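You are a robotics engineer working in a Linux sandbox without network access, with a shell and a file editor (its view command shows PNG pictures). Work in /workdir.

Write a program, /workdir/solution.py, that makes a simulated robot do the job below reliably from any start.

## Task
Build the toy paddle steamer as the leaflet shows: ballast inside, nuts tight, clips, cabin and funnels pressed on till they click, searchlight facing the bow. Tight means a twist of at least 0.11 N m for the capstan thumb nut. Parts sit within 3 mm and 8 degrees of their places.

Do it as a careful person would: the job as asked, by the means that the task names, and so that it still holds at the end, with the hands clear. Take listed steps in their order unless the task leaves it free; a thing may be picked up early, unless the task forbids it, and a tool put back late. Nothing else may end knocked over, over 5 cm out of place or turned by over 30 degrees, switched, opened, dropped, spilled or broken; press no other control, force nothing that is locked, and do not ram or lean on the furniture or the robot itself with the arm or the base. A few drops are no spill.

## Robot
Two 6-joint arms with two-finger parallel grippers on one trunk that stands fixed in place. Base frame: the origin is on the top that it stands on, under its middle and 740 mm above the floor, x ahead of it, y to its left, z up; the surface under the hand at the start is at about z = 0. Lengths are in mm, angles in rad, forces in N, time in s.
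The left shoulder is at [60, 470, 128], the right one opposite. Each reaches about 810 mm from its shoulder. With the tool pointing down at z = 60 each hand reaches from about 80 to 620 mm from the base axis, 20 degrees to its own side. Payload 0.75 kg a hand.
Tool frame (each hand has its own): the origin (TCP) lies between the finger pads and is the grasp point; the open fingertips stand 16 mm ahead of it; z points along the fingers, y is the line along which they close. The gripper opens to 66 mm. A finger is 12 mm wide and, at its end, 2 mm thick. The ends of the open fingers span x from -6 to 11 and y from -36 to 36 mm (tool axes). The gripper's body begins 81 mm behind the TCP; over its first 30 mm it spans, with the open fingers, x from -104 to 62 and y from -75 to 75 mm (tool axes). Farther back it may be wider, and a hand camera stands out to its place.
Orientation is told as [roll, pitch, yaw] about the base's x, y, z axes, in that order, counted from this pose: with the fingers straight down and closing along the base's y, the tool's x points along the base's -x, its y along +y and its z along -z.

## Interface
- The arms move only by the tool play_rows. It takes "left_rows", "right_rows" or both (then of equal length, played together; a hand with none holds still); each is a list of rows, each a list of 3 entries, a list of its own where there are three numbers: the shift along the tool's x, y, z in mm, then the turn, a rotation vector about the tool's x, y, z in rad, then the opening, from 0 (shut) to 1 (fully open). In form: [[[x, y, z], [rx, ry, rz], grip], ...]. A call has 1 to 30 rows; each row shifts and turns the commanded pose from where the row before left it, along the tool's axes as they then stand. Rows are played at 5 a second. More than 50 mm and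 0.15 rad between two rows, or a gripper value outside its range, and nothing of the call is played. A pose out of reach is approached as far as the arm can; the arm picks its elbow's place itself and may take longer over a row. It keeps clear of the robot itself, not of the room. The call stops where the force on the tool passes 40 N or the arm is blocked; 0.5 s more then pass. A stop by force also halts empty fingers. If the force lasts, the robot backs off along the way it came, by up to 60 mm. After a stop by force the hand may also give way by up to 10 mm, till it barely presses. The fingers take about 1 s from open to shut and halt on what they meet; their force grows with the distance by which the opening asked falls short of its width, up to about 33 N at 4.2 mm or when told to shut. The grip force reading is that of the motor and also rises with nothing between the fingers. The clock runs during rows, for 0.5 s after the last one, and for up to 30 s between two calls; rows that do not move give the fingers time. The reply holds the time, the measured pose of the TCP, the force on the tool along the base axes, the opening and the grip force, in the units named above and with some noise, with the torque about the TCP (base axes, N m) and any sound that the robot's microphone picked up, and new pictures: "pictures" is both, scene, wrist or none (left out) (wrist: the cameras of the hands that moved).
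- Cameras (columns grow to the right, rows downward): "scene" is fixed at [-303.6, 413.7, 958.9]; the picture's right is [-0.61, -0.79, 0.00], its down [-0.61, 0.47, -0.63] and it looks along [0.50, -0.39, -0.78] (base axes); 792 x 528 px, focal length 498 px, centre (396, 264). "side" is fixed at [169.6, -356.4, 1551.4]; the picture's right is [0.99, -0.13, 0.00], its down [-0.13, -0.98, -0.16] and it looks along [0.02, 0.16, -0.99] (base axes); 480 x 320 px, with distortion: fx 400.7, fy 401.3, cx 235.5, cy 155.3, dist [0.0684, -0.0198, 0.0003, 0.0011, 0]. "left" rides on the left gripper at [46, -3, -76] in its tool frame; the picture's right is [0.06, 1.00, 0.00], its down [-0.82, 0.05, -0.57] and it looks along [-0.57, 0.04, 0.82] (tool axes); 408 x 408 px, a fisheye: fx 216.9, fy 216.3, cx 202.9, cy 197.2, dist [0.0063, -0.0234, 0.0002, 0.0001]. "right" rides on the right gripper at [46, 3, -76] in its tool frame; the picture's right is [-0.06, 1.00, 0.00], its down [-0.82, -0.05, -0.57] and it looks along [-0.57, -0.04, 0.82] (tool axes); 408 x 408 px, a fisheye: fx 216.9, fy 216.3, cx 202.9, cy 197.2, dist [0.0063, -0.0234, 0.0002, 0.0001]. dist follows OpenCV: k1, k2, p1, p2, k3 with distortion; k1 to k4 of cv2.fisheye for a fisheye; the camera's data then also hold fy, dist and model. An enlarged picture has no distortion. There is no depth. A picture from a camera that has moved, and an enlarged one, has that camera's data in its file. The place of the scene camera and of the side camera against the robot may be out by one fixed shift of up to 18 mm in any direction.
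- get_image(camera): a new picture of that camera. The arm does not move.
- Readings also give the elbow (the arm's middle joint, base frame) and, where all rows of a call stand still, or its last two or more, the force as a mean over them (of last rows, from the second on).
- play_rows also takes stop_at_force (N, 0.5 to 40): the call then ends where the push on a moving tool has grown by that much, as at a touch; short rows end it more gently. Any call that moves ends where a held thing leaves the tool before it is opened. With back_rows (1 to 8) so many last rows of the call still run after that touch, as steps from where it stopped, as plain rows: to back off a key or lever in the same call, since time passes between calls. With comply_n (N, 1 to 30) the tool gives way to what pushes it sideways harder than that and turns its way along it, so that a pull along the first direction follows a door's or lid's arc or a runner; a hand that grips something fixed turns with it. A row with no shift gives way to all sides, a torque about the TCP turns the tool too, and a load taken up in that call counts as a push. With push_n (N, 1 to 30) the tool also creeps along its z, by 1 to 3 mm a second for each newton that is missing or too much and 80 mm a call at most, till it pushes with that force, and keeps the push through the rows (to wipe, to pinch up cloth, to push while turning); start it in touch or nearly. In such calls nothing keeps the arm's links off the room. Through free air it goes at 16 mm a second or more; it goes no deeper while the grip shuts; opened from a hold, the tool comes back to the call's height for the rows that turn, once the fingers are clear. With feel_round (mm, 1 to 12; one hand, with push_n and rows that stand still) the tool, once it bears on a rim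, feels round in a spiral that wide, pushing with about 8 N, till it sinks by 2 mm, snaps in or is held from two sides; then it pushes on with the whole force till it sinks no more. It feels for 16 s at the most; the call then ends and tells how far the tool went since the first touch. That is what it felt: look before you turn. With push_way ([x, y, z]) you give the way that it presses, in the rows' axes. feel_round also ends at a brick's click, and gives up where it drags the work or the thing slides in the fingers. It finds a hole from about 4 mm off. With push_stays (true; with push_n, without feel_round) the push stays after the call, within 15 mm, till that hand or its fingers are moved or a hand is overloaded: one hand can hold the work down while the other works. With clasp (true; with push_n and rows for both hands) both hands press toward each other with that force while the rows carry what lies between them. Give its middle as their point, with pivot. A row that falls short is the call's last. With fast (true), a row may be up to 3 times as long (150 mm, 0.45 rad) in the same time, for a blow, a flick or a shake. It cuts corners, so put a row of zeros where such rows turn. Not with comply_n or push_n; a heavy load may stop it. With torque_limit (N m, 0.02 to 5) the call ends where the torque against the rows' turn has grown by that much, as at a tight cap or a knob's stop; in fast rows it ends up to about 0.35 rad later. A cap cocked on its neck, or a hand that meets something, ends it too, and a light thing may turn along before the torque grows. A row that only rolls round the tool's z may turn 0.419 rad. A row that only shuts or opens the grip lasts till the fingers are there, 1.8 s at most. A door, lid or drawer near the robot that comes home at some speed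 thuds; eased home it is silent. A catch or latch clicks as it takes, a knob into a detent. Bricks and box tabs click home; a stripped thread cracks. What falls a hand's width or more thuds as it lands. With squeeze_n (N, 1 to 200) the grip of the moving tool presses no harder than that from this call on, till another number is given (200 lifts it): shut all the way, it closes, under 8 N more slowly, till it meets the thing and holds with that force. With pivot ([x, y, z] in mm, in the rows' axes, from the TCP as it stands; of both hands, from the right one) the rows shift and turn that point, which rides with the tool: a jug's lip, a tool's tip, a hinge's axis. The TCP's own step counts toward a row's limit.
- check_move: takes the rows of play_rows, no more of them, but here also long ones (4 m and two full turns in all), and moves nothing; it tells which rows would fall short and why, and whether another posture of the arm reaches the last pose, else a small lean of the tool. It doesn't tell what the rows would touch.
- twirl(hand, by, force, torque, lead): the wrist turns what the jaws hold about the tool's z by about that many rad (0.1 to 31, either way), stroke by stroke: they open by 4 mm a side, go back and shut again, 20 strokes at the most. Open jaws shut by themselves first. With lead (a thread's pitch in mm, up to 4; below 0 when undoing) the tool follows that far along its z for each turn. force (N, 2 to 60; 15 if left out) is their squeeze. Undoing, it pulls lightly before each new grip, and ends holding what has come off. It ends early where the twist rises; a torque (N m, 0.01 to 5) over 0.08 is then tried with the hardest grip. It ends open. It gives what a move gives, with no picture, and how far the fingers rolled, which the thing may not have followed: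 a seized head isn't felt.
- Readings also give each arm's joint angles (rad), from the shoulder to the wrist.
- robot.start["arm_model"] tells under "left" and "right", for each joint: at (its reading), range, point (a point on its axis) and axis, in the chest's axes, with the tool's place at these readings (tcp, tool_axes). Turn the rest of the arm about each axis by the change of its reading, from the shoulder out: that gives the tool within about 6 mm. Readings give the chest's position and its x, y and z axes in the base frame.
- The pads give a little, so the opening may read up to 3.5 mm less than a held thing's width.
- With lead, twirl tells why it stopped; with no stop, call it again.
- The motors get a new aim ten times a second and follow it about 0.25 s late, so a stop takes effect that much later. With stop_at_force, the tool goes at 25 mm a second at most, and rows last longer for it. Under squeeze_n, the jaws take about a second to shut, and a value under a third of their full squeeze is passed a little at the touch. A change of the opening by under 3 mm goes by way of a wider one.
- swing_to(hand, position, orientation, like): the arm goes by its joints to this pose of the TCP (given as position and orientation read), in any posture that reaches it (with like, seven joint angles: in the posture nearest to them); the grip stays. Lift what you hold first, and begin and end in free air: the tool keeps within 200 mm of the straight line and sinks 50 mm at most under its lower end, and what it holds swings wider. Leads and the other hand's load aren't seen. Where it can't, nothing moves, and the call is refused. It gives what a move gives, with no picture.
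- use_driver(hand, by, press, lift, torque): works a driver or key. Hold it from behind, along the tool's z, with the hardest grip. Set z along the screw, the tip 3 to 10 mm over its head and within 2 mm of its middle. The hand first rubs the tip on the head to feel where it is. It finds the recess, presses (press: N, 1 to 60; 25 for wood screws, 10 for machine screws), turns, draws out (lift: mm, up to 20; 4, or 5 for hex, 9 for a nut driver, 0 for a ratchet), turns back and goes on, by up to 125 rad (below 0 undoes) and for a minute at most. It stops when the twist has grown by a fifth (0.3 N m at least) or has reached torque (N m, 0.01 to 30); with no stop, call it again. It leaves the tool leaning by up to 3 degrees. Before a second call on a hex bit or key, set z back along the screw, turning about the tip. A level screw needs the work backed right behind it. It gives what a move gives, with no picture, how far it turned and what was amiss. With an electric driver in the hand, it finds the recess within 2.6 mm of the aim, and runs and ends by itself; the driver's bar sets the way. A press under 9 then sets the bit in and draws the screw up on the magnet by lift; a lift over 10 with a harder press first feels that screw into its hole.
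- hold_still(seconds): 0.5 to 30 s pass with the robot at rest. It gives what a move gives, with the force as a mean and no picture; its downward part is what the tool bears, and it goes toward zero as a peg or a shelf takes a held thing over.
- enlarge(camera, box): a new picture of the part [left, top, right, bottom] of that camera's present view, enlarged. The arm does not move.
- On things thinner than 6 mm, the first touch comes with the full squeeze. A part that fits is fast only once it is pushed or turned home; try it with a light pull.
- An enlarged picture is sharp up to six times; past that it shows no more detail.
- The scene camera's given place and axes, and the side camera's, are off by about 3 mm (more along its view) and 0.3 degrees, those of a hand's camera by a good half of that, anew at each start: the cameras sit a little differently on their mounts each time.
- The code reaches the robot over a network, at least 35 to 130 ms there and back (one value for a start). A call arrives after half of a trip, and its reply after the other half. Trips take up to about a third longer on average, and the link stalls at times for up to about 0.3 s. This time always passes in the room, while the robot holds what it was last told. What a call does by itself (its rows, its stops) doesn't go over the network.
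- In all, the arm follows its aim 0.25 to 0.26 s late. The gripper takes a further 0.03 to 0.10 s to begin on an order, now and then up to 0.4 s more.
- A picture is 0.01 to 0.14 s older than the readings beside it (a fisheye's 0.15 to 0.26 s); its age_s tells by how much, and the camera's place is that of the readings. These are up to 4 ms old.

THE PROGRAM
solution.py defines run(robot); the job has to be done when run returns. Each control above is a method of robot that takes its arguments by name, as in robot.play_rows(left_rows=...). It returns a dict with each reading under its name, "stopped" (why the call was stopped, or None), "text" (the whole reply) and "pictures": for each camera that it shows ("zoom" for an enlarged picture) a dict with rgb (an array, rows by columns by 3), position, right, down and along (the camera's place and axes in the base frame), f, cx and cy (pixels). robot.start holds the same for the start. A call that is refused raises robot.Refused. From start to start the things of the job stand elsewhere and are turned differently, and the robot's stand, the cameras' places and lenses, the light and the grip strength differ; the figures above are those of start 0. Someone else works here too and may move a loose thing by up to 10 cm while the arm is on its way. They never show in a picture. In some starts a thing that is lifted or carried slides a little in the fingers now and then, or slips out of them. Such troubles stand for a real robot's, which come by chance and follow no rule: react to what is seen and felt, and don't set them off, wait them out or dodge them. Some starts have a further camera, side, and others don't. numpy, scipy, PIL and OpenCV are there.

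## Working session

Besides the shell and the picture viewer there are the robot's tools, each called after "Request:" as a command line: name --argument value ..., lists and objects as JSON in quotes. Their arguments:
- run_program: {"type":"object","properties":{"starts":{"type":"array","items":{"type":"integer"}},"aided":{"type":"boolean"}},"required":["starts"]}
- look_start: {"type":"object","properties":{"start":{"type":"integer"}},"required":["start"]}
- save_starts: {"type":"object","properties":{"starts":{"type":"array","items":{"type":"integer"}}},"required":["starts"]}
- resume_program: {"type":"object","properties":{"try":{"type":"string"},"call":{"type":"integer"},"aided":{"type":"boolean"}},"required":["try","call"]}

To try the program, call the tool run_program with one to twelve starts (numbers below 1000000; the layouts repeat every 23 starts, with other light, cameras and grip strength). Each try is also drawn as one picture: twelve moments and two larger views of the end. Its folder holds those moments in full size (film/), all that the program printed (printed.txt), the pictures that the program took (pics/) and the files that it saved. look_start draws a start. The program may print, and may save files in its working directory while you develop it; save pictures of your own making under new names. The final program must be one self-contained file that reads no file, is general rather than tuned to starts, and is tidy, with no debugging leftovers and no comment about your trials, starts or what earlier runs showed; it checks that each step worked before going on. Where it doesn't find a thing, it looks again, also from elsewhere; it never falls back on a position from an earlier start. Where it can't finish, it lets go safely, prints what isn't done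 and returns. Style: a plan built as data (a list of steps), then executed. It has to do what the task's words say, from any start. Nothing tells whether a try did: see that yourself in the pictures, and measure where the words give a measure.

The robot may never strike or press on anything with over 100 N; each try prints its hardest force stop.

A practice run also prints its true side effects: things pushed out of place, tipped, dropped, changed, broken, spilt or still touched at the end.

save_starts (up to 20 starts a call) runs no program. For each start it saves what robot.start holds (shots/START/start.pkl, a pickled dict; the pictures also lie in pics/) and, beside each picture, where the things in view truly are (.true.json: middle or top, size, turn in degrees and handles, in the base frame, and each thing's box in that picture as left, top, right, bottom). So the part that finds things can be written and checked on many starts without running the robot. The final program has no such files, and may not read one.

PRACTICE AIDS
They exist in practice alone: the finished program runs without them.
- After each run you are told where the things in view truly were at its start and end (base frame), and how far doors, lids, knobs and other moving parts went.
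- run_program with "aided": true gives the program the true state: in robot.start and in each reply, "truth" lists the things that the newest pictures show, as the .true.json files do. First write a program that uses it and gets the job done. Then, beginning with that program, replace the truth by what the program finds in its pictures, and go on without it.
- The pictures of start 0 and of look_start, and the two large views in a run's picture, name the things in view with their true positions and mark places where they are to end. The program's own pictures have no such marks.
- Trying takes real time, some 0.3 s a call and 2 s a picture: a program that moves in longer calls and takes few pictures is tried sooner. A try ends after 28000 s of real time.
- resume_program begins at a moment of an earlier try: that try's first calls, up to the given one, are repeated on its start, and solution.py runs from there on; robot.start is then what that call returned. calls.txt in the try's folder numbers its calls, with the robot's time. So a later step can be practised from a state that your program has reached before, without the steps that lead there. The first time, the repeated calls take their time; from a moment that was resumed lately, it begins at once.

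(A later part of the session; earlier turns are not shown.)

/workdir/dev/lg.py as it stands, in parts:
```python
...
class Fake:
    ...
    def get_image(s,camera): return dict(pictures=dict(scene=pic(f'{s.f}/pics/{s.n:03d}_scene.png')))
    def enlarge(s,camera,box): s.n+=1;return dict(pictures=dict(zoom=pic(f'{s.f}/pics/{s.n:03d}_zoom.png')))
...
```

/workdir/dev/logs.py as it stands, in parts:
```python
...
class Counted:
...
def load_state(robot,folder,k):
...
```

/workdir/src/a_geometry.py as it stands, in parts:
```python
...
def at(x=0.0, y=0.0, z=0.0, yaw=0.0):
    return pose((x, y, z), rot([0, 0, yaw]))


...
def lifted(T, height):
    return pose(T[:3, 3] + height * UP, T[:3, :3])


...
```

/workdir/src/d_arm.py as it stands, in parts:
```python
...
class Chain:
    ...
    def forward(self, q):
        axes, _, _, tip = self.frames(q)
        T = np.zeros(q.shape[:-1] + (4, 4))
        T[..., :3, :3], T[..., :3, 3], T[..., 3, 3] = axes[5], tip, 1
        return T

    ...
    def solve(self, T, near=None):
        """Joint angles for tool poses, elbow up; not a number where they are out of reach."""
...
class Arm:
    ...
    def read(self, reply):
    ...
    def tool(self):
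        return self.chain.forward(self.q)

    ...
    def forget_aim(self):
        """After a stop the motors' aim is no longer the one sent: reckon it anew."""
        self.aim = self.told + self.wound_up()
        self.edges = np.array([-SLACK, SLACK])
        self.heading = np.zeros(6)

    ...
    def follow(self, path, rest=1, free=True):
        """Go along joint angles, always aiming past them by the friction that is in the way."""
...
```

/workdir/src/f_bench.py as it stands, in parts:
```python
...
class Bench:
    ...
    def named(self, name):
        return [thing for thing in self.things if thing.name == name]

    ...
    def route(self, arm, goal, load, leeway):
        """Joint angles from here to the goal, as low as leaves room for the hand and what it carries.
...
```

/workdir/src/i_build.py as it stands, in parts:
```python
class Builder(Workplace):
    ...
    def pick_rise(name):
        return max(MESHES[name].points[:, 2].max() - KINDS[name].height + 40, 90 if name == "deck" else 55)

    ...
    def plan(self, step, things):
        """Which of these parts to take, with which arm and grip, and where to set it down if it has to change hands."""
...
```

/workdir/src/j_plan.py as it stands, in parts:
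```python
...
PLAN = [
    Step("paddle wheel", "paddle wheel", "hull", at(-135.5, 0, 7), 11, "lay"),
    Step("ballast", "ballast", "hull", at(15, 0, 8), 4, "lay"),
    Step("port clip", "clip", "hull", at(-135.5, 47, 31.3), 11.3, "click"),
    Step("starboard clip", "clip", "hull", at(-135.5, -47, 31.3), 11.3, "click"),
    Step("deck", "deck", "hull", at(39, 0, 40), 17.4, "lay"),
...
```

View /workdir/runs/031_start91/film.png

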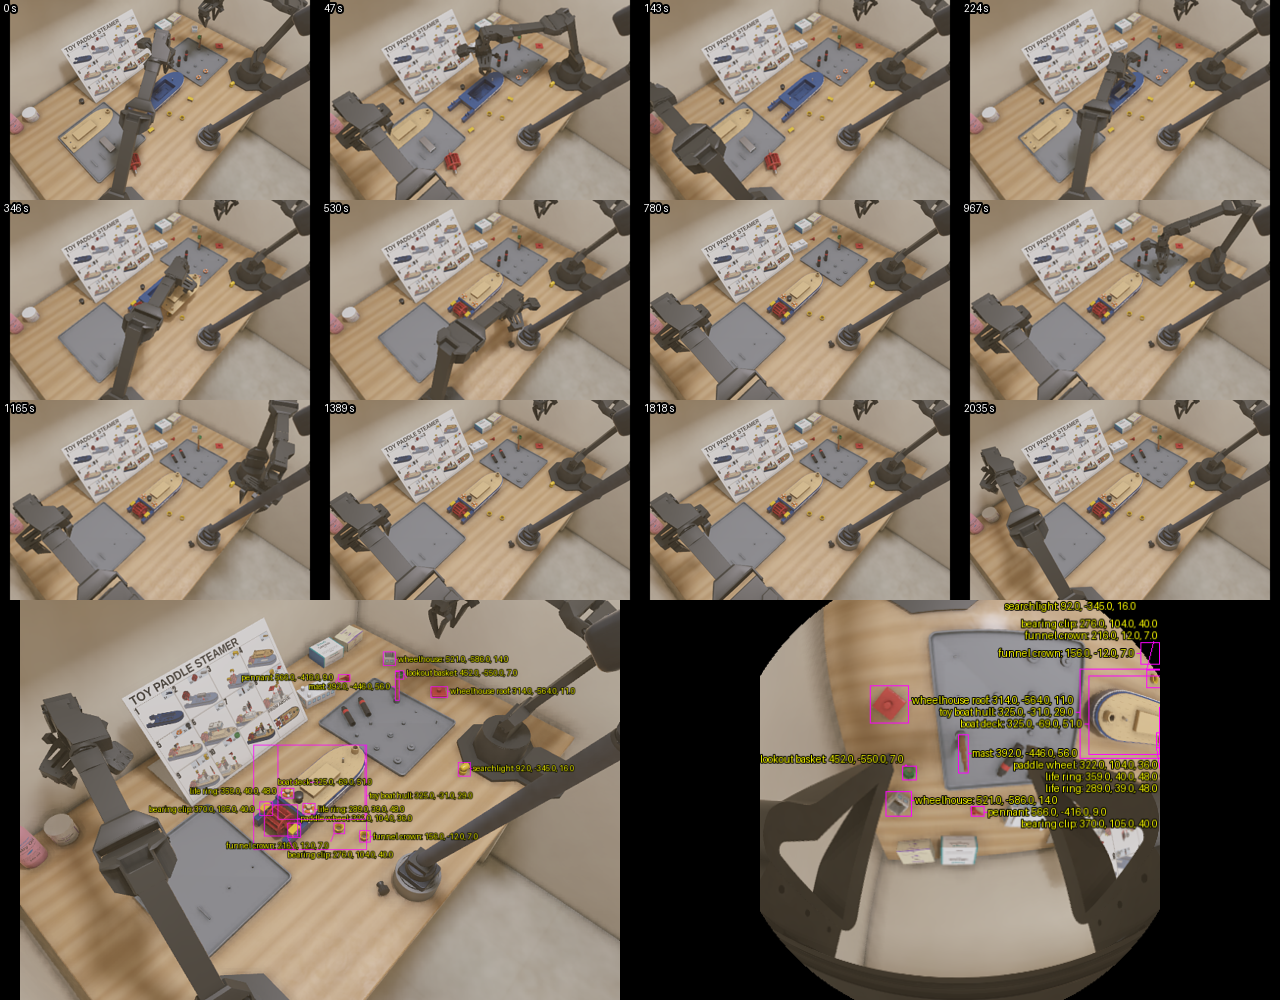

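```bash
cd /workdir && grep -n "^\[(" runs/031_start91/log.txt | cut -c1-1200; awk '/== step 7/,/== step 8/' runs/031_start91/log.txt | cut -c1-200 | head -40; awk '/== step 8/,0' runs/031_start91/log.txt | grep -v inspect | tail -n +16 | cut -c1-200 | head -30
```

```text
36:[('hull', [321.0, -39.0], 1.0), ('leaflet', [527.0, -3.0], 1.0), ('hull tray', [356.0, 309.0], 1.0), ('fittings tray', [351.0, -365.0], 1.0), ('funnel', [388.0, -272.0], 0.84), ('funnel', [387.0, -336.0], 0.83), ('cabin', [577.0, -304.0], 0.75), ('deck', [436.0, 313.0], 0.71), ('crown', [152.0, -13.0], 0.91), ('nut', [579.0, 253.0], 0.91), ('clip', [192.0, -127.0], 0.9), ('crown', [212.0, 11.0], 0.9), ('ballast', [305.0, 316.0], 0.88), ('pennant', [556.0, -428.0], 0.86), ('nut', [421.0, -16.0], 0.85), ('clip', [216.0, 134.0], 0.84), ('searchlight', [87.0, -347.0], 0.8), ('roof', [309.0, -567.0], 0.79), ('life ring', [245.0, -269.0], 0.78), ('life ring', [245.0, -333.0], 0.78), ('wheelhouse', [519.0, -593.0], 0.72), ('basket', [446.0, -553.0], 0.86), ('paddle wheel', [163.0, 300.0], 0.66), ('mast', [385.0, -461.0], 0.65)] ['paddle wheel', 'mast']
== step 7 stern nut call 305 t 485 cpu 30
#150 t485 c305 plan name=nut cost=8.79 lean=-10.0 yaw=45.0 side=right at=[420.68,-16.13,-0.42] relay=[100.0,30.0,0.0]
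#151 t490 c307 locate name=nut score=0.93 moved=[0.54,-0.76,1.24,0.0,0.01,-0.0]
#152 t494 c310 close name=nut score=0.88 moved=[-0.23,-0.09,-0.19,-0.0,-0.0,0.02]
#153 t500 c314 grip name=nut width=22.1 miss=[-0.02,-0.08,1.19,0.0,-0.0,-0.0] shift=[-0.24,0.64,0.9,-0.0,-0.01,0.0]
#154 t507 c317 held name=nut support=[0.93,0.93] seen=204 moved=[-0.82,-0.35,-0.99,0.0,0.0,-0.0]
#155 t515 c321 down name=nut z=2.97
#156 t520 c324 plan name=nut cost=0.24 lean=0.0 yaw=150.0 side=left at=[100.21,31.85,0.0] relay=None
#157 t530 c327 locate name=nut score=0.03 moved=[-0.04,-2.12,0.02,0.0,0.0,0.0]
#158 t530 c327 trouble what=Missing('the nut is not where it was')
#159 t539 c330 inspect side=left point=[100.21,31.85,0.0]
#160 t543 c346 plan name=nut cost=10.22 lean=20.0 yaw=90.0 side=left at=[579.33,252.91,0.08] relay=[440.0,250.0,4.0]
#161 t552 c349 locate name=nut score=0.88 moved=[-0.9,0.54,0.15,-0.0,0.01,0.0]
#162 t556 c352 close name=nut score=0.88 moved=[-0.21,-0.03,-0.42,0.01,0.0,-0.02]
#163 t560 c355 grip name=nut width=22.4 miss=[0.19,0.64,-0.12,0.0,0.0,-0.0] shift=[-0.01,-0.31,0.48,-0.0,0.0,0.0]
#164 t570 c359 held name=nut support=[0.98,0.98] seen=212 moved=[0.14,0.24,-0.36,-0.0,-0.0,-0.0]
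#165 t574 c361 down name=nut z=-0.45
#166 t579 c364 plan name=nut cost=0.0 lean=0.0 yaw=105.0 side=left at=[439.34,250.81,4.0] relay=None
#167 t581 c366 locate name=nut score=0.76 moved=[-0.6,0.79,0.3,0.0,0.0,-0.0]
#168 t587 c370 close name=nut score=0.9 moved=[-0.02,-0.11,-0.61,-0.0,0.0,-0.06]
#169 t590 c372 grip name=nut width=22.1 miss=[0.06,-0.82,0.19,-0.0,-0.0,0.0] shift=[0.18,-0.1,-0.22,-0.0,0.0,-0.0]
#170 t596 c375 boat support=0.87 moved=[-1.88,2.73,-2.8,0.0,-0.0,-0.01]
#171 t596 c376 held name=nut support=[0.91,0.91] seen=203 moved=[-0.4,0.47,0.52,0.0,0.0,-0.01]
#172 t596 c376 mouth name=hull support=0.81 seen=108 moved=[0.2,-0.88,0.38,-0.0,-0.01,0.02] hname=nut
#173 t599 c379 held name=nut support=[0.93,0.93] seen=205 moved=[0.14,0.15,0.13,0.0,0.0,-0.0]
#174 t599 c379 mouth name=hull support=0.92 seen=65 moved=[1.23,-0.84,0.15,-0.02,-0.0,0.0] hname=nut
#175 t607 c384 trim tries=4 miss=[-0.51,-0.02,0.0,0.09,0.6,0.07] above=5.46
#176 t609 c386 held name=nut support=[0.92,0.92] seen=201 moved=[0.26,-0.37,-0.34,0.0,0.0,-0.0]
#177 t609 c386 dip name=nut miss=[0.23,-1.0,1.28,0.33,0.06,0.14] slid=0.57
#178 t614 c388 held name=nut support=[0.93,0.93] seen=201 moved=[-0.63,0.0,-0.31,-0.0,-0.01,-0.0]
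#179 t614 c388 dip name=nut miss=[0.57,-1.13,-5.27,0.18,-0.05,0.17] slid=0.7
#180 t616 c389 press newtons=2 left=8.55 force=[-2.3,5.05,-0.75] heard=
#181 t621 c393 boat support=0.87 moved=[1.65,0.06,3.08,-0.02,-0.01,0.01]
#182 t621 c394 nut name=nut support=0.97 moved=[-0.21,-0.99,0.44]
#183 t631 c399 stroke twist=0.07 z=78.96 width=22.7
#184 t637 c403 boat support=0.88 moved=[1.44,0.27,0.12,0.0,-0.0,-0.01]
#185 t637 c404 nut name=nut support=0.97 moved=[-0.18,-1.14,0.24]
#186 t649 c410 stroke twist=0.06 z=78.04 width=23.5
#187 t655 c414 boat support=0.89 moved=[0.34,1.63,-0.46,0.0,-0.01,0.0]
#188 t655 c415 nut name=nut support=0.97 moved=[-0.04,-1.1,0.51]
#416 t1797 c1069 plan name=nut cost=11.09 lean=20.0 yaw=75.0 side=left at=[31.71,70.25,-2.0] relay=[100.0,30.0,0.0]
#417 t1811 c1073 locate name=nut score=0.34 moved=[2.89,-3.26,0.59,0.01,0.0,-0.0]
#418 t1811 c1073 trouble what=Missing('the nut is not where it was')
#459 t2034 c1191 plan name=nut cost=267.31 lean=-10.0 yaw=210.0 side=left at=[292.49,84.55,-0.15] relay=[100.0,30.0,0.0]
#460 t2034 c1191 trouble what=Trouble('no grip on the nut has room')
#461 t2034 c1191 plan name=nut cost=267.31 lean=-10.0 yaw=210.0 side=left at=[292.49,84.55,-0.15] relay=[100.0,30.0,0.0]
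#462 t2034 c1191 trouble what=Trouble('no grip on the nut has room')
#463 t2034 c1191 plan name=nut cost=267.31 lean=-10.0 yaw=210.0 side=left at=[292.49,84.55,-0.15] relay=[100.0,30.0,0.0]
#464 t2034 c1191 trouble what=Trouble('no grip on the nut has room')
#465 t2034 c1191 plan name=nut cost=267.31 lean=-10.0 yaw=210.0 side=left at=[292.49,84.55,-0.15] relay=[100.0,30.0,0.0]
#466 t2034 c1191 trouble what=Trouble('no grip on the nut has room')
#467 t2034 c1191 plan name=nut cost=267.31 lean=-10.0 yaw=210.0 side=left at=[292.49,84.55,-0.15] relay=[100.0,30.0,0.0]
#468 t2034 c1191 trouble what=Trouble('no grip on the nut has room')
#469 t2034 c1191 plan name=nut cost=267.31 lean=-10.0 yaw=210.0 side=left at=[292.49,84.55,-0.15] relay=[100.0,30.0,0.0]
Traceback (most recent call last):
  File "solution.py", line 2600, in run
    try: f(robot)
         ~^^^^^^^
  File "solution.py", line 2615, in run
    save_state(job,k);job.do(step)
                      ~~~~~~^^^^^^
  File "solution.py", line 2499, in do
    raise Trouble(f"the {step.label} cannot be brought to its place ({trouble})")
<run_path>.Trouble: the bow nut cannot be brought to its place (no grip on the nut has room)
```

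```bash
cd /workdir && python3 dev/lg.py 031_start91 152 154 157 159 246 249 w=1500 >/dev/null; cat dev/tr.py | head -20; python3 dev/tr.py 031_start91 313 327 | cut -c1-220; grep -n "def set_down" -A18 src/i_build.py; grep -h " down name" runs/02[6-9]*/log.txt runs/031*/log.txt | sed -e 's/.*name=//' | sort | awk '{n=$1; if(n=="life"||n=="paddle"){n=$1$2; v=$3} else v=$2; sub("z=","",v); a[n]=a[n]" "v} END{for(k in a) print k":"a[k]}'
```

```text
import pickle,sys,numpy as np
np.set_printoptions(precision=2,suppress=True,linewidth=220)
def traces(folder):
    out=[]
    with open(f'/workdir/runs/{folder}/trace.pkl','rb') as f:
        while True:
            try: out.append(pickle.load(f))
            except (EOFError,pickle.UnpicklingError): return out
if __name__=='__main__':
    a,b=int(sys.argv[2]),int(sys.argv[3])
    for e in traces(sys.argv[1]):
        if a<=e['c']<=b and e['aim'] is not None:
            print(e['c'],f"t{e['t']:.0f}",e['side'][0],'tool',e['tool'][:3,3].round(1),'lag',((e['aim']-e['told'])*1000).round(0).astype(int),'mid',(e['edges'].mean(0)*1000).round(0).astype(int),'half',(np.diff(e['edges'],axis=0)[0]*500).round(0).astype(int),'F',e['force'].round(0).astype(int),'M',e['torque'],'w',e['width'],e['grasp'])
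313 t499 r tool [420.  -18.2  31.4] lag [  3 -40  -2   2  -5   2] mid [  1 -23   7   5 -10  -1] half [ 2 21  6  2  3  3] F [ 0  0 -4] M [0.17, -0.06, 0.02] w 35.1 0.0
314 t500 r tool [419.8 -17.6  32.3] lag [ -1 -40   0  12  -6  -3] mid [  1 -23   5   4  -8  -1] half [ 2 21  8  2  3  3] F [ 3  3 -1] M [-0.02, 0.05, 0.0] w 22.1 33.2
315 t502 r tool [420.8 -17.5  73.2] lag [  0 -49  10   7 -14  -5] mid [  1 -23   5   4  -8  -1] half [ 2 21  8  2  3  3] F [ 1  0 -4] M [0.14, -0.13, -0.01] w 22.1 32.7
316 t507 r tool [99.3 26.6 66.7] lag [-3 -4  4 15 -2 -7] mid [  1 -28  17   5 -17  -2] half [ 2 21  8  2  3  3] F [0 1 3] M [-0.18, 0.02, 0.04] w 22.1 32.9
318 t510 r tool [103.9  27.4  40. ] lag [ -2  -1   7  19 -11  -8] mid [ -5 -25  -4  13   2  -4] half [ 2 21  8  2  3  3] F [0 1 3] M [-0.2, -0.01, 0.07] w 22.1 33.2
319 t511 r tool [102.7  27.5  34.8] lag [ 3 -3  2 15 -5 -7] mid [ -2 -22  -1  17  -8  -5] half [ 1 21  8  2  3  3] F [0 1 2] M [-0.18, 0.0, 0.05] w 21.8 33.3
320 t513 r tool [101.8  30.4  43.1] lag [  2 -39  -4  16  -4  -7] mid [  1 -24  -6  12  -2  -4] half [ 3 21  8  2  3  3] F [ 0  0 -5] M [0.16, -0.01, -0.1] w 21.8 32.9
321 t515 r tool [101.4  30.4  33.5] lag [ 1  9  2 15 -4 -9] mid [ -1 -21  -1  16  -5  -8] half [ 3 18  3  0  1  1] F [-1 -4  6] M [-0.1, 0.04, 0.04] w 21.8 33.3
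322 t517 r tool [102.   30.1  33.7] lag [  0 -21   0  18  -7  -7] mid [ -1 -21  -1  16  -5  -8] half [ 3 18  3  0  1  1] F [ 0 -1  0] M [0.01, 0.01, 0.0] w 21.8 33.2
323 t518 r tool [101.6  30.6  33.9] lag [  0 -20  -2  15  -3  -5] mid [ -1 -21  -1  16  -5  -8] half [ 3 18  3  0  1  1] F [0 1 0] M [-0.19, -0.03, 0.04] w 41.0 0.1
324 t520 r tool [101.9  30.4  87.5] lag [ -1 -40  -7  19   0  -8] mid [ -1 -21  -1  16  -5  -8] half [ 3 18  3  0  1  1] F [ 1  1 -4] M [0.18, -0.01, -0.07] w 41.0 0.1
325 t525 r tool [ 297.7 -456.1  288.5] lag [ -3 -12   5  -2   6   4] mid [ -1 -22  -4  19  -1  -8] half [ 3 18  3  0  1  1] F [5 1 3] M [0.01, -0.18, 0.0] w 41.0 0.1
326 t530 l tool [91.1 31.5 81.4] lag [ -3  25 -24  -5   4   1] mid [-35   8 -14  24   6 -30] half [ 2 24  9  2  3  1] F [-1  8  0] M [0.19, -0.04, -0.04] w 66.0 0.0
127:    def set_down(self, spot):
128-        arm, thing = self.holder, self.held
129-        spot = spot @ self.best_seat(spot, 40)
130-        self.travel(arm, arm.chain.solve(lifted(spot, 40) @ inv(self.in_hand)))
131-        self.see_held(arm.look(apply(arm.tool @ self.in_hand, thing.mesh.points)))
132-        arm.settle(lifted(spot, 7) @ inv(self.in_hand), within=2.0)
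133-        self.check_hold()
134-        foot = (arm.tool @ self.in_hand)[:3, 3]
135-        arm.dip(foot, foot[2] - spot[2, 3] + 5)
136-        log("down", name=thing.name, z=(arm.tool @ self.in_hand)[2, 3] - spot[2, 3])  # dev
137-        thing.T = levelled(arm.tool @ self.in_hand, spot[2, 3])
138-        self.bench.things.append(thing)
139-        self.let_go(arm, self.pick_rise(thing.name), min(roomy_opening(thing.name) + 6, FULL_OPENING))
140-
141-    def put_aside(self):
142-        """Set the held part down on the nearest free place."""
143-        arm, tools = self.holder, variants(self.held.name) @ inv(self.in_hand)
144-        self.held.T = arm.tool @ self.in_hand
145-        spots = [T for poses in self.bench.relay_spots(self.held, [arm]) for T in poses]
crown: 0.98 1.35
clip: -1.34 -1.93 0.07 0.36 0.83
ballast: 0.9
searchlight: -0.22 -0.23 -0.33 -0.56 -0.91 -1.15 -1.65 0.47 0.73 1.22 2.42
pennant: -0.08 2.36 6.39
funnel: 0.23
basket: 0.29 2.6
nut: -0.06 -0.06 -0.06 -0.45 -0.47 0.17 0.29 0.35 0.55 0.56 0.65 0.68 0.71 0.71 0.75 0.8 0.84 0.9 0.9 0.95 1.1 1.11 1.24 1.26 1.33 1.39 1.45 1.66 1.7 1.87 2.03 2.03 2.1 2.18 2.47 2.62 2.76 2.76 2.77 2.88 2.89 2.97 3.15 3.22 3.27 3.45
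cabin: -0.41 -0.5 0.53 0.67 0.72 0.85 1.45
deck: 1.48 2.44
mast: 2.53
wheelhouse: 0.4 0.59 1.98
roof: -0.06 -0.27 -0.67 -0.71 0.62 0.94
paddlewheel: -0.02 0.2
```

View /workdir/pics/m.png

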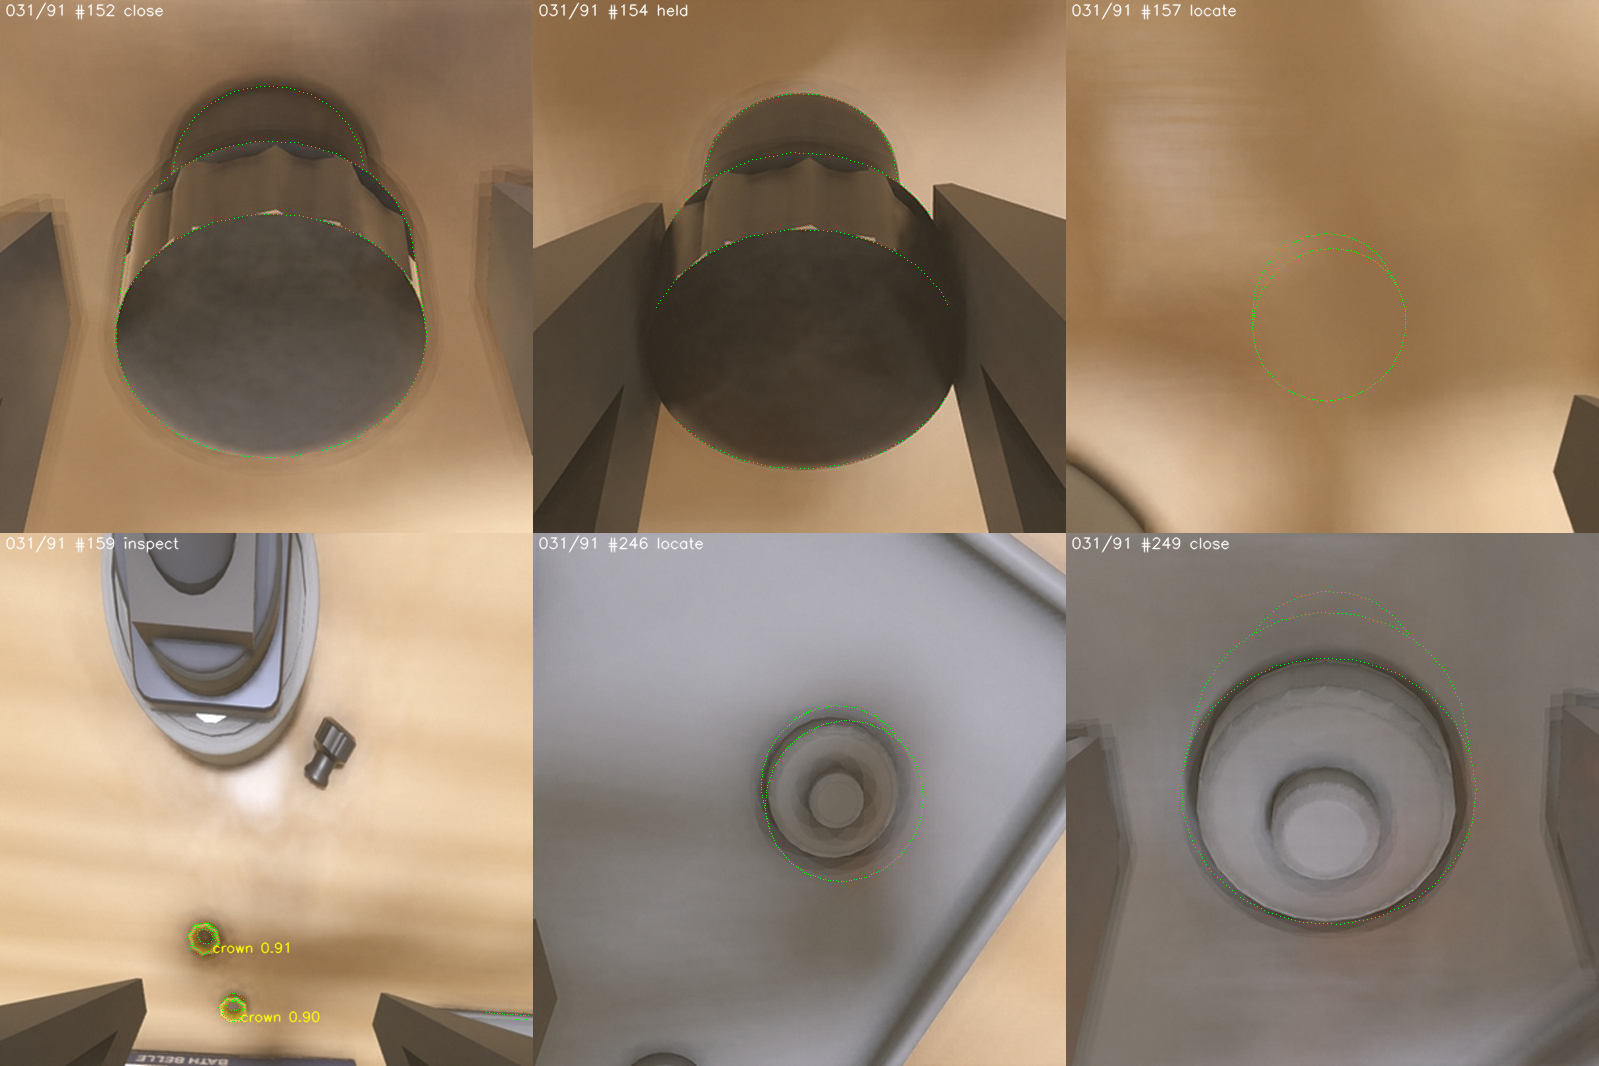

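```bash
cd /workdir && sed -n 318,328p runs/031_start91/calls.txt; cp solution.py /tmp/dev031.py; cat > solution.py <<'E'
import numpy as np, cv2
def run(robot):
    def shot(n):
        p=robot.get_image(camera="right")["pictures"]["right"]
        cv2.imwrite(f"w{n}.png",np.asarray(p["rgb"])[...,2::-1])
    shot(0)
    r=robot.play_rows(right_rows=[[[0,0,0],[0,0,0],41/66]]*2);print(r["text"][:300]);shot(1)
    for k in range(2,5):
        robot.hold_still(seconds=0.5);shot(k)
E
```

```text
318 509.8 s play_rows
319 511.4 s play_rows
320 513.0 s play_rows
321 515.4 s play_rows
322 516.6 s play_rows
323 517.9 s play_rows
324 519.9 s play_rows
325 525.4 s play_rows
326 530.0 s play_rows
327 530.1 s enlarge
328 537.0 s play_rows
```

Request:
resume_program --try "031_start91" --call 322

```text
start 91: the program ran to its end; ended at 522 s after 9 calls; force stops 0; side effects: none; picture: runs/032_start91/film.png
truly, at the start (base frame, mm): toy boat hull middle [326.0, -38.0, 29.0], turned -90.0 degrees; ballast weight middle [310.0, 317.0, 12.0], turned -2.0 degrees; paddle wheel middle [167.0, 299.0, 29.0], turned -117.0 degrees; boat deck middle [440.0, 313.0, 15.0], turned -90.0 degrees; life ring middle [250.0, -267.0, 15.0], turned -90.0 degrees; life ring middle [250.0, -331.0, 15.0], turned -90.0 degrees; wheelhouse middle [521.0, -586.0, 14.0], turned 131.0 degrees; wheelhouse roof middle [314.0, -564.0, 11.0], turned 133.0 degrees; searchlight middle [92.0, -345.0, 16.0], turned -105.0 degrees; funnel crown middle [156.0, -12.0, 7.0], turned 148.0 degrees; funnel crown middle [216.0, 12.0, 7.0], turned 97.0 degrees; mast middle [390.0, -459.0, 56.0], turned -90.0 degrees; lookout basket middle [452.0, -550.0, 7.0], turned 166.0 degrees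; pennant middle [566.0, -416.0, 9.0], turned -124.0 degrees; bearing clip middle [219.0, 136.0, 8.0], turned 81.0 degrees; bearing clip middle [196.0, -125.0, 8.0], turned -163.0 degrees
truly, at the end (base frame, mm): toy boat hull middle [324.0, -34.0, 29.0], turned -89.0 degrees; ballast weight middle [324.0, -49.0, 16.0], turned -89.0 degrees; paddle wheel middle [322.0, 101.0, 36.0], turned -89.0 degrees; boat deck middle [324.0, -72.0, 51.0], turned -90.0 degrees; life ring middle [359.0, 37.0, 48.0], turned 134.0 degrees; life ring middle [289.0, 36.0, 48.0], turned -28.0 degrees; wheelhouse middle [521.0, -586.0, 14.0], turned 131.0 degrees; wheelhouse roof middle [314.0, -564.0, 11.0], turned 133.0 degrees; searchlight middle [92.0, -345.0, 16.0], turned -105.0 degrees; funnel crown middle [156.0, -12.0, 7.0], turned 148.0 degrees; funnel crown middle [216.0, 12.0, 7.0], turned 97.0 degrees; mast middle [390.0, -459.0, 56.0], turned -90.0 degrees; lookout basket middle [452.0, -550.0, 7.0], turned 166.0 degrees; pennant middle [566.0, -416.0, 9.0], turned -124.0 degrees; bearing clip middle [369.0, 102.0, 40.0], turned 93.0 degrees; bearing clip middle [275.0, 100.0, 40.0], turned -88.0 degrees
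time_s: 518.0
left_position: [302.3, 459.3, 293.8]
left_orientation: [-0.068, -0.032, -0.007]
left_force: [1.0, 0.7, 0.2]
left_mean force: [0.22, 0.19, 0.09]
left_wrist_torque: [-0.01, 0.02, 0.03]
left_gripper_width: 66.0
left_grasp_force: 0.0
left_joint angles: [-0.012, -0.382, 0.0, 1.737, 0.07, 1.
```

```bash
cd /workdir && cp /tmp/dev031.py /tmp/dev031_keep.py && python3 - <<'E'
import cv2,numpy as np
ims=[cv2.imread(f'/workdir/runs/032_start91/w{k}.png') for k in (0,1,2,4)]
cv2.imwrite('/workdir/pics/m.png',np.hstack([i[100:330,90:320] for i in ims]))
E
```

```text
(no output)
```

View /workdir/pics/m.png

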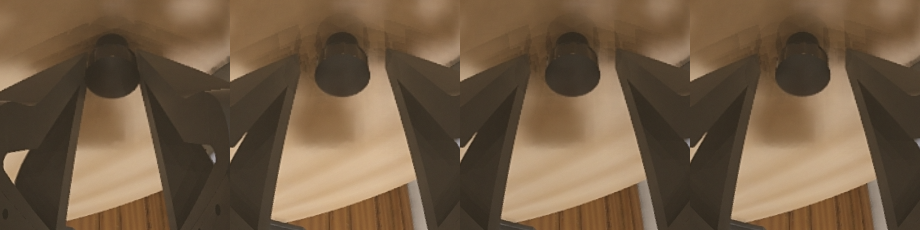

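```bash
cd /workdir && cat > solution.py <<'E'
import numpy as np, cv2
def run(robot):
    p=robot.get_image(camera="scene")["pictures"]["scene"]
    d=np.array([70,50,10.])-p["position"];z=d@np.array(p["along"])
    u,v=p["cx"]+p["f"]*(d@np.array(p["right"]))/z,p["cy"]+p["f"]*(d@np.array(p["down"]))/z
    for k in range(2):
        q=robot.enlarge(camera="scene",box=[int(u-66),int(v-44),int(u+66),int(v+44)])["pictures"]["zoom"]
        cv2.imwrite(f"w{k}.png",np.asarray(q["rgb"])[...,2::-1]);robot.hold_still(seconds=6)
E
```

```text
(no output)
```

Request:
resume_program --try "031_start91" --call 325

```text
start 91: the program ran to its end; ended at 539 s after 5 calls; force stops 0; side effects: none; picture: runs/033_start91/film.png
truly, at the start (base frame, mm): toy boat hull middle [326.0, -38.0, 29.0], turned -90.0 degrees; ballast weight middle [310.0, 317.0, 12.0], turned -2.0 degrees; paddle wheel middle [167.0, 299.0, 29.0], turned -117.0 degrees; boat deck middle [440.0, 313.0, 15.0], turned -90.0 degrees; life ring middle [250.0, -267.0, 15.0], turned -90.0 degrees; life ring middle [250.0, -331.0, 15.0], turned -90.0 degrees; wheelhouse middle [521.0, -586.0, 14.0], turned 131.0 degrees; wheelhouse roof middle [314.0, -564.0, 11.0], turned 133.0 degrees; searchlight middle [92.0, -345.0, 16.0], turned -105.0 degrees; funnel crown middle [156.0, -12.0, 7.0], turned 148.0 degrees; funnel crown middle [216.0, 12.0, 7.0], turned 97.0 degrees; mast middle [390.0, -459.0, 56.0], turned -90.0 degrees; lookout basket middle [452.0, -550.0, 7.0], turned 166.0 degrees; pennant middle [566.0, -416.0, 9.0], turned -124.0 degrees; bearing clip middle [219.0, 136.0, 8.0], turned 81.0 degrees; bearing clip middle [196.0, -125.0, 8.0], turned -163.0 degrees
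truly, at the end (base frame, mm): toy boat hull middle [324.0, -34.0, 29.0], turned -89.0 degrees; paddle wheel middle [322.0, 101.0, 36.0], turned -89.0 degrees; boat deck middle [324.0, -72.0, 51.0], turned -90.0 degrees; life ring middle [359.0, 37.0, 48.0], turned 134.0 degrees; life ring middle [289.0, 36.0, 48.0], turned -28.0 degrees; wheelhouse middle [521.0, -586.0, 14.0], turned 131.0 degrees; wheelhouse roof middle [314.0, -564.0, 11.0], turned 133.0 degrees; searchlight middle [92.0, -345.0, 16.0], turned -105.0 degrees; funnel crown middle [156.0, -12.0, 7.0], turned 148.0 degrees; funnel crown middle [216.0, 12.0, 7.0], turned 97.0 degrees; mast middle [390.0, -459.0, 56.0], turned -90.0 degrees; lookout basket middle [452.0, -550.0, 7.0], turned 166.0 degrees; pennant middle [566.0, -416.0, 9.0], turned -124.0 degrees; bearing clip middle [369.0, 102.0, 40.0], turned 93.0 degrees; bearing clip middle [275.0, 100.0, 40.0], turned -88.0 degrees; capstan thumb nut middle [582.0, 254.0, 14.0], turned -178.0 degrees
```

```bash
cd /workdir && python3 - <<'E'
import cv2,numpy as np
ims=[cv2.imread(f'/workdir/runs/033_start91/w{k}.png') for k in (0,1)]
cv2.imwrite('/workdir/pics/m.png',cv2.resize(np.hstack(ims),None,fx=.6,fy=.6))
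E
```

```text
(no output)
```

View /workdir/pics/m.png

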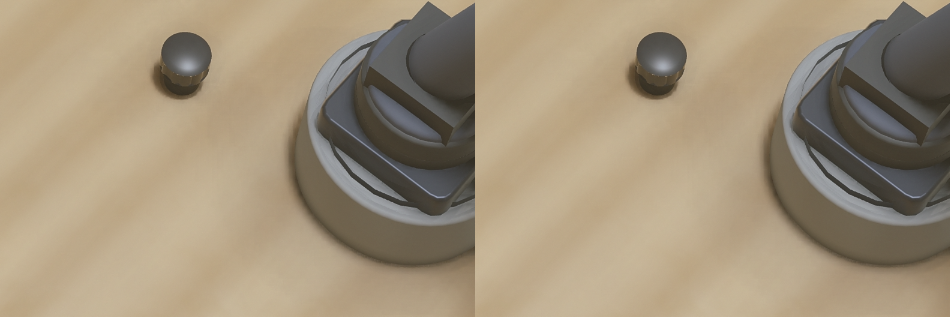

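```bash
cd /workdir && cp /tmp/dev031.py /tmp/base.py && cat > /tmp/tail.py <<'E'

def run(robot):
    import types
    job=load_state(Counted(robot),'/workdir/runs/031_start91',7)
    for a in job.arms: a.read(robot.start);a.forget_aim();a.opening=1.0
    nut=min(job.bench.named('nut'),key=lambda t:abs(t.T[0,3]-420));nut.T=at(100.2,31.85,0)
    thing,arm,grasp,width,relay=job.plan(PLAN[7],[nut])
    goal=arm.chain.solve(lifted(thing.T@grasp,job.pick_rise('nut')))
    path=job.bench.route(arm,goal,None,20)
    p=robot.get_image(camera="scene")["pictures"]["scene"]
    d=np.array([70,50,10.])-p["position"];z=d@np.array(p["along"])
    u,v=p["cx"]+p["f"]*(d@np.array(p["right"]))/z,p["cy"]+p["f"]*(d@np.array(p["down"]))/z
    ims=[]
    for k in range(0,len(path),3):
        arm.follow(path[k:k+3],rest=1)
        q=robot.enlarge(camera="scene",box=[int(u-90),int(v-60),int(u+90),int(v+60)])["pictures"]["zoom"]
        im=cv2.resize(np.asarray(q["rgb"])[...,2::-1],(300,200)).copy()
        cv2.putText(im,str(arm.tool[:3,3].round().astype(int).tolist()),(2,14),0,.5,(0,255,255),1);ims.append(im)
    ims+=[ims[0]*0]*(-len(ims)%4)
    cv2.imwrite('/workdir/pics/m.png',np.vstack([np.hstack(ims[i:i+4]) for i in range(0,len(ims),4)])) if False else cv2.imwrite('m.png',np.vstack([np.hstack(ims[i:i+4]) for i in range(0,len(ims),4)]))
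    print(arm.side,arm.chain.forward(path)[:,:3,3].round().astype(int).tolist())
E
cat /tmp/base.py /tmp/tail.py > solution.py
```

```text
(no output)
```

Request:
resume_program --try "031_start91" --call 325

```text
start 91: the program ran to its end; ended at 535 s after 13 calls; force stops 0; side effects: none; picture: runs/034_start91/film.png
truly, at the start (base frame, mm): toy boat hull middle [326.0, -38.0, 29.0], turned -90.0 degrees; ballast weight middle [310.0, 317.0, 12.0], turned -2.0 degrees; paddle wheel middle [167.0, 299.0, 29.0], turned -117.0 degrees; boat deck middle [440.0, 313.0, 15.0], turned -90.0 degrees; life ring middle [250.0, -267.0, 15.0], turned -90.0 degrees; life ring middle [250.0, -331.0, 15.0], turned -90.0 degrees; wheelhouse middle [521.0, -586.0, 14.0], turned 131.0 degrees; wheelhouse roof middle [314.0, -564.0, 11.0], turned 133.0 degrees; searchlight middle [92.0, -345.0, 16.0], turned -105.0 degrees; funnel crown middle [156.0, -12.0, 7.0], turned 148.0 degrees; funnel crown middle [216.0, 12.0, 7.0], turned 97.0 degrees; mast middle [390.0, -459.0, 56.0], turned -90.0 degrees; lookout basket middle [452.0, -550.0, 7.0], turned 166.0 degrees; pennant middle [566.0, -416.0, 9.0], turned -124.0 degrees; bearing clip middle [219.0, 136.0, 8.0], turned 81.0 degrees; bearing clip middle [196.0, -125.0, 8.0], turned -163.0 degrees
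truly, at the end (base frame, mm): toy boat hull middle [324.0, -34.0, 29.0], turned -89.0 degrees; paddle wheel middle [322.0, 101.0, 36.0], turned -89.0 degrees; boat deck middle [324.0, -72.0, 51.0], turned -90.0 degrees; life ring middle [359.0, 37.0, 48.0], turned 134.0 degrees; life ring middle [289.0, 36.0, 48.0], turned -28.0 degrees; wheelhouse middle [521.0, -586.0, 14.0], turned 131.0 degrees; wheelhouse roof middle [314.0, -564.0, 11.0], turned 133.0 degrees; searchlight middle [92.0, -345.0, 16.0], turned -105.0 degrees; funnel crown middle [156.0, -12.0, 7.0], turned 148.0 degrees; funnel crown middle [216.0, 12.0, 7.0], turned 97.0 degrees; mast middle [390.0, -459.0, 56.0], turned -90.0 degrees; lookout basket middle [452.0, -550.0, 7.0], turned 166.0 degrees; pennant middle [566.0, -416.0, 9.0], turned -124.0 degrees; bearing clip middle [369.0, 102.0, 40.0], turned 93.0 degrees; bearing clip middle [275.0, 100.0, 40.0], turned -88.0 degrees; capstan thumb nut middle [582.0, 254.0, 14.0], turned -178.0 degrees
left [[313, 441, 284], [325, 415, 275], [333, 387, 266], [338, 357, 256], [340, 326, 245], [337, 293, 233], [331, 261, 221], [320, 228, 208], [306, 196, 194], [287, 165, 180], [264, 136, 166], [238, 109, 151], [208, 84, 135], [174, 63, 119], [139, 46, 102], [100, 32, 85], [100, 32, 85]]
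```

View /workdir/runs/034_start91/m.png

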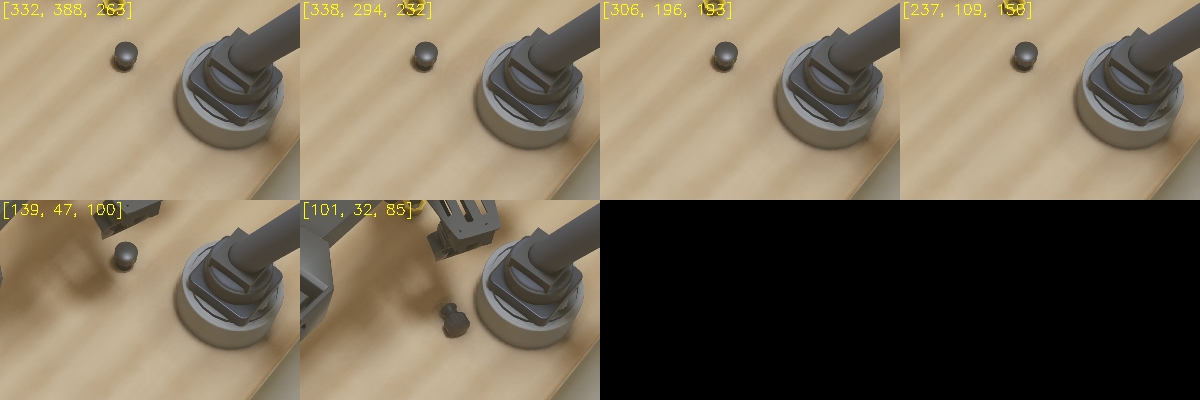

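```bash
cd /workdir && cp /tmp/dev031.py solution.py && python3 dev/st.py 031 87 82 89 step=port,starboard,cabin,wheelhouse,roof,mast,searchlight,basket,pennant | cut -c1-330 | grep -v "^  *8[29] .*xxxx" | awk '/^[a-z]/{h=$0;next} /SNAP|POP|again/{print h": "$0}'
```

```text
(no output)
```

```bash
cd /workdir && for s in 87 82; do echo "-- $s"; grep -E "^== step|heard: |again|trouble" runs/031_start$s/log.txt | cut -c1-130 | awk '/^== step/{h=$0;next} {if(h){print h; h=""} print}'; done
```

```text
-- 87
== step 2 port clip call 151 t 251 cpu 25
#67 t257 c153 trouble what=Missing('the clip is not where it was')
   TEXT heard: snap play_rows 181
== step 3 starboard clip call 188 t 310 cpu 27
   TEXT heard: snap play_rows 214
== step 9 cabin call 701 t 1067 cpu 42
   TEXT heard: snap play_rows 751
== step 10 port funnel call 757 t 1157 cpu 44
   TEXT heard: snap play_rows 780
== step 11 starboard funnel call 787 t 1202 cpu 47
   TEXT heard: pop play_rows 825
   TEXT heard: snap play_rows 844
#320 t1297 c845 again name=cabin newtons=9 cost=0.01 miss=[0.32,0.76,0.68] force=[-5.41,9.36,2.13] sprung=1
   TEXT heard: pop play_rows 861
#322 t1327 c862 again name=funnel newtons=9 cost=1.19 miss=[0.47,0.12,3.69] force=[4.89,6.8,19.53] sprung=2
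#324 t1348 c877 again name=funnel newtons=9 cost=1.77 miss=[2.78,0.49,4.57] force=[1.65,2.28,18.47] sprung=2
#326 t1375 c892 again name=clip newtons=9 cost=0.01 miss=[-0.42,-0.07,1.93] force=[-0.71,0.8,14.49] sprung=2
#328 t1400 c908 again name=clip newtons=9 cost=0.02 miss=[0.0,0.75,1.9] force=[4.12,-3.18,16.8] sprung=2
   TEXT heard: snap play_rows 921
#330 t1422 c922 again name=cabin newtons=9 cost=0.01 miss=[-0.14,0.33,0.76] force=[-6.3,8.49,3.45] sprung=1
#332 t1443 c937 again name=cabin newtons=14 cost=0.01 miss=[-0.51,-0.06,1.37] force=[-1.57,2.14,18.28] sprung=1
   TEXT heard: pop play_rows 955
#334 t1478 c957 again name=funnel newtons=14 cost=1.19 miss=[0.81,-2.21,3.74] force=[5.13,7.95,28.25] sprung=2
#336 t1503 c975 again name=funnel newtons=14 cost=1.71 miss=[2.25,-0.35,3.49] force=[4.29,4.5,24.84] sprung=2
#338 t1533 c992 again name=clip newtons=14 cost=0.01 miss=[-1.05,1.24,1.95] force=[1.38,-1.36,18.56] sprung=2
#340 t1556 c1007 again name=clip newtons=14 cost=0.02 miss=[-0.05,-0.3,2.08] force=[0.05,0.8,17.32] sprung=2
   TEXT heard: snap play_rows 1020
#342 t1578 c1021 again name=cabin newtons=14 cost=0.01 miss=[-0.1,-1.29,1.88] force=[-2.57,4.16,4.58] sprung=1
== step 17 searchlight call 1205 t 1835 cpu 60
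#425 t1850 c1213 trouble what=Balked('the hand does not get to the searchlight')
-- 82
== step 2 port clip call 135 t 222 cpu 28
   TEXT heard: snap play_rows 159
== step 3 starboard clip call 172 t 278 cpu 29
   TEXT heard: snap play_rows 224
== step 9 cabin call 618 t 936 cpu 42
   TEXT heard: snap play_rows 666
== step 10 port funnel call 672 t 1027 cpu 45
   TEXT heard: snap play_rows 698
== step 11 starboard funnel call 705 t 1076 cpu 46
   TEXT heard: snap play_rows 727
== step 17 searchlight call 931 t 1431 cpu 57
   TEXT heard: snap play_rows 955
```

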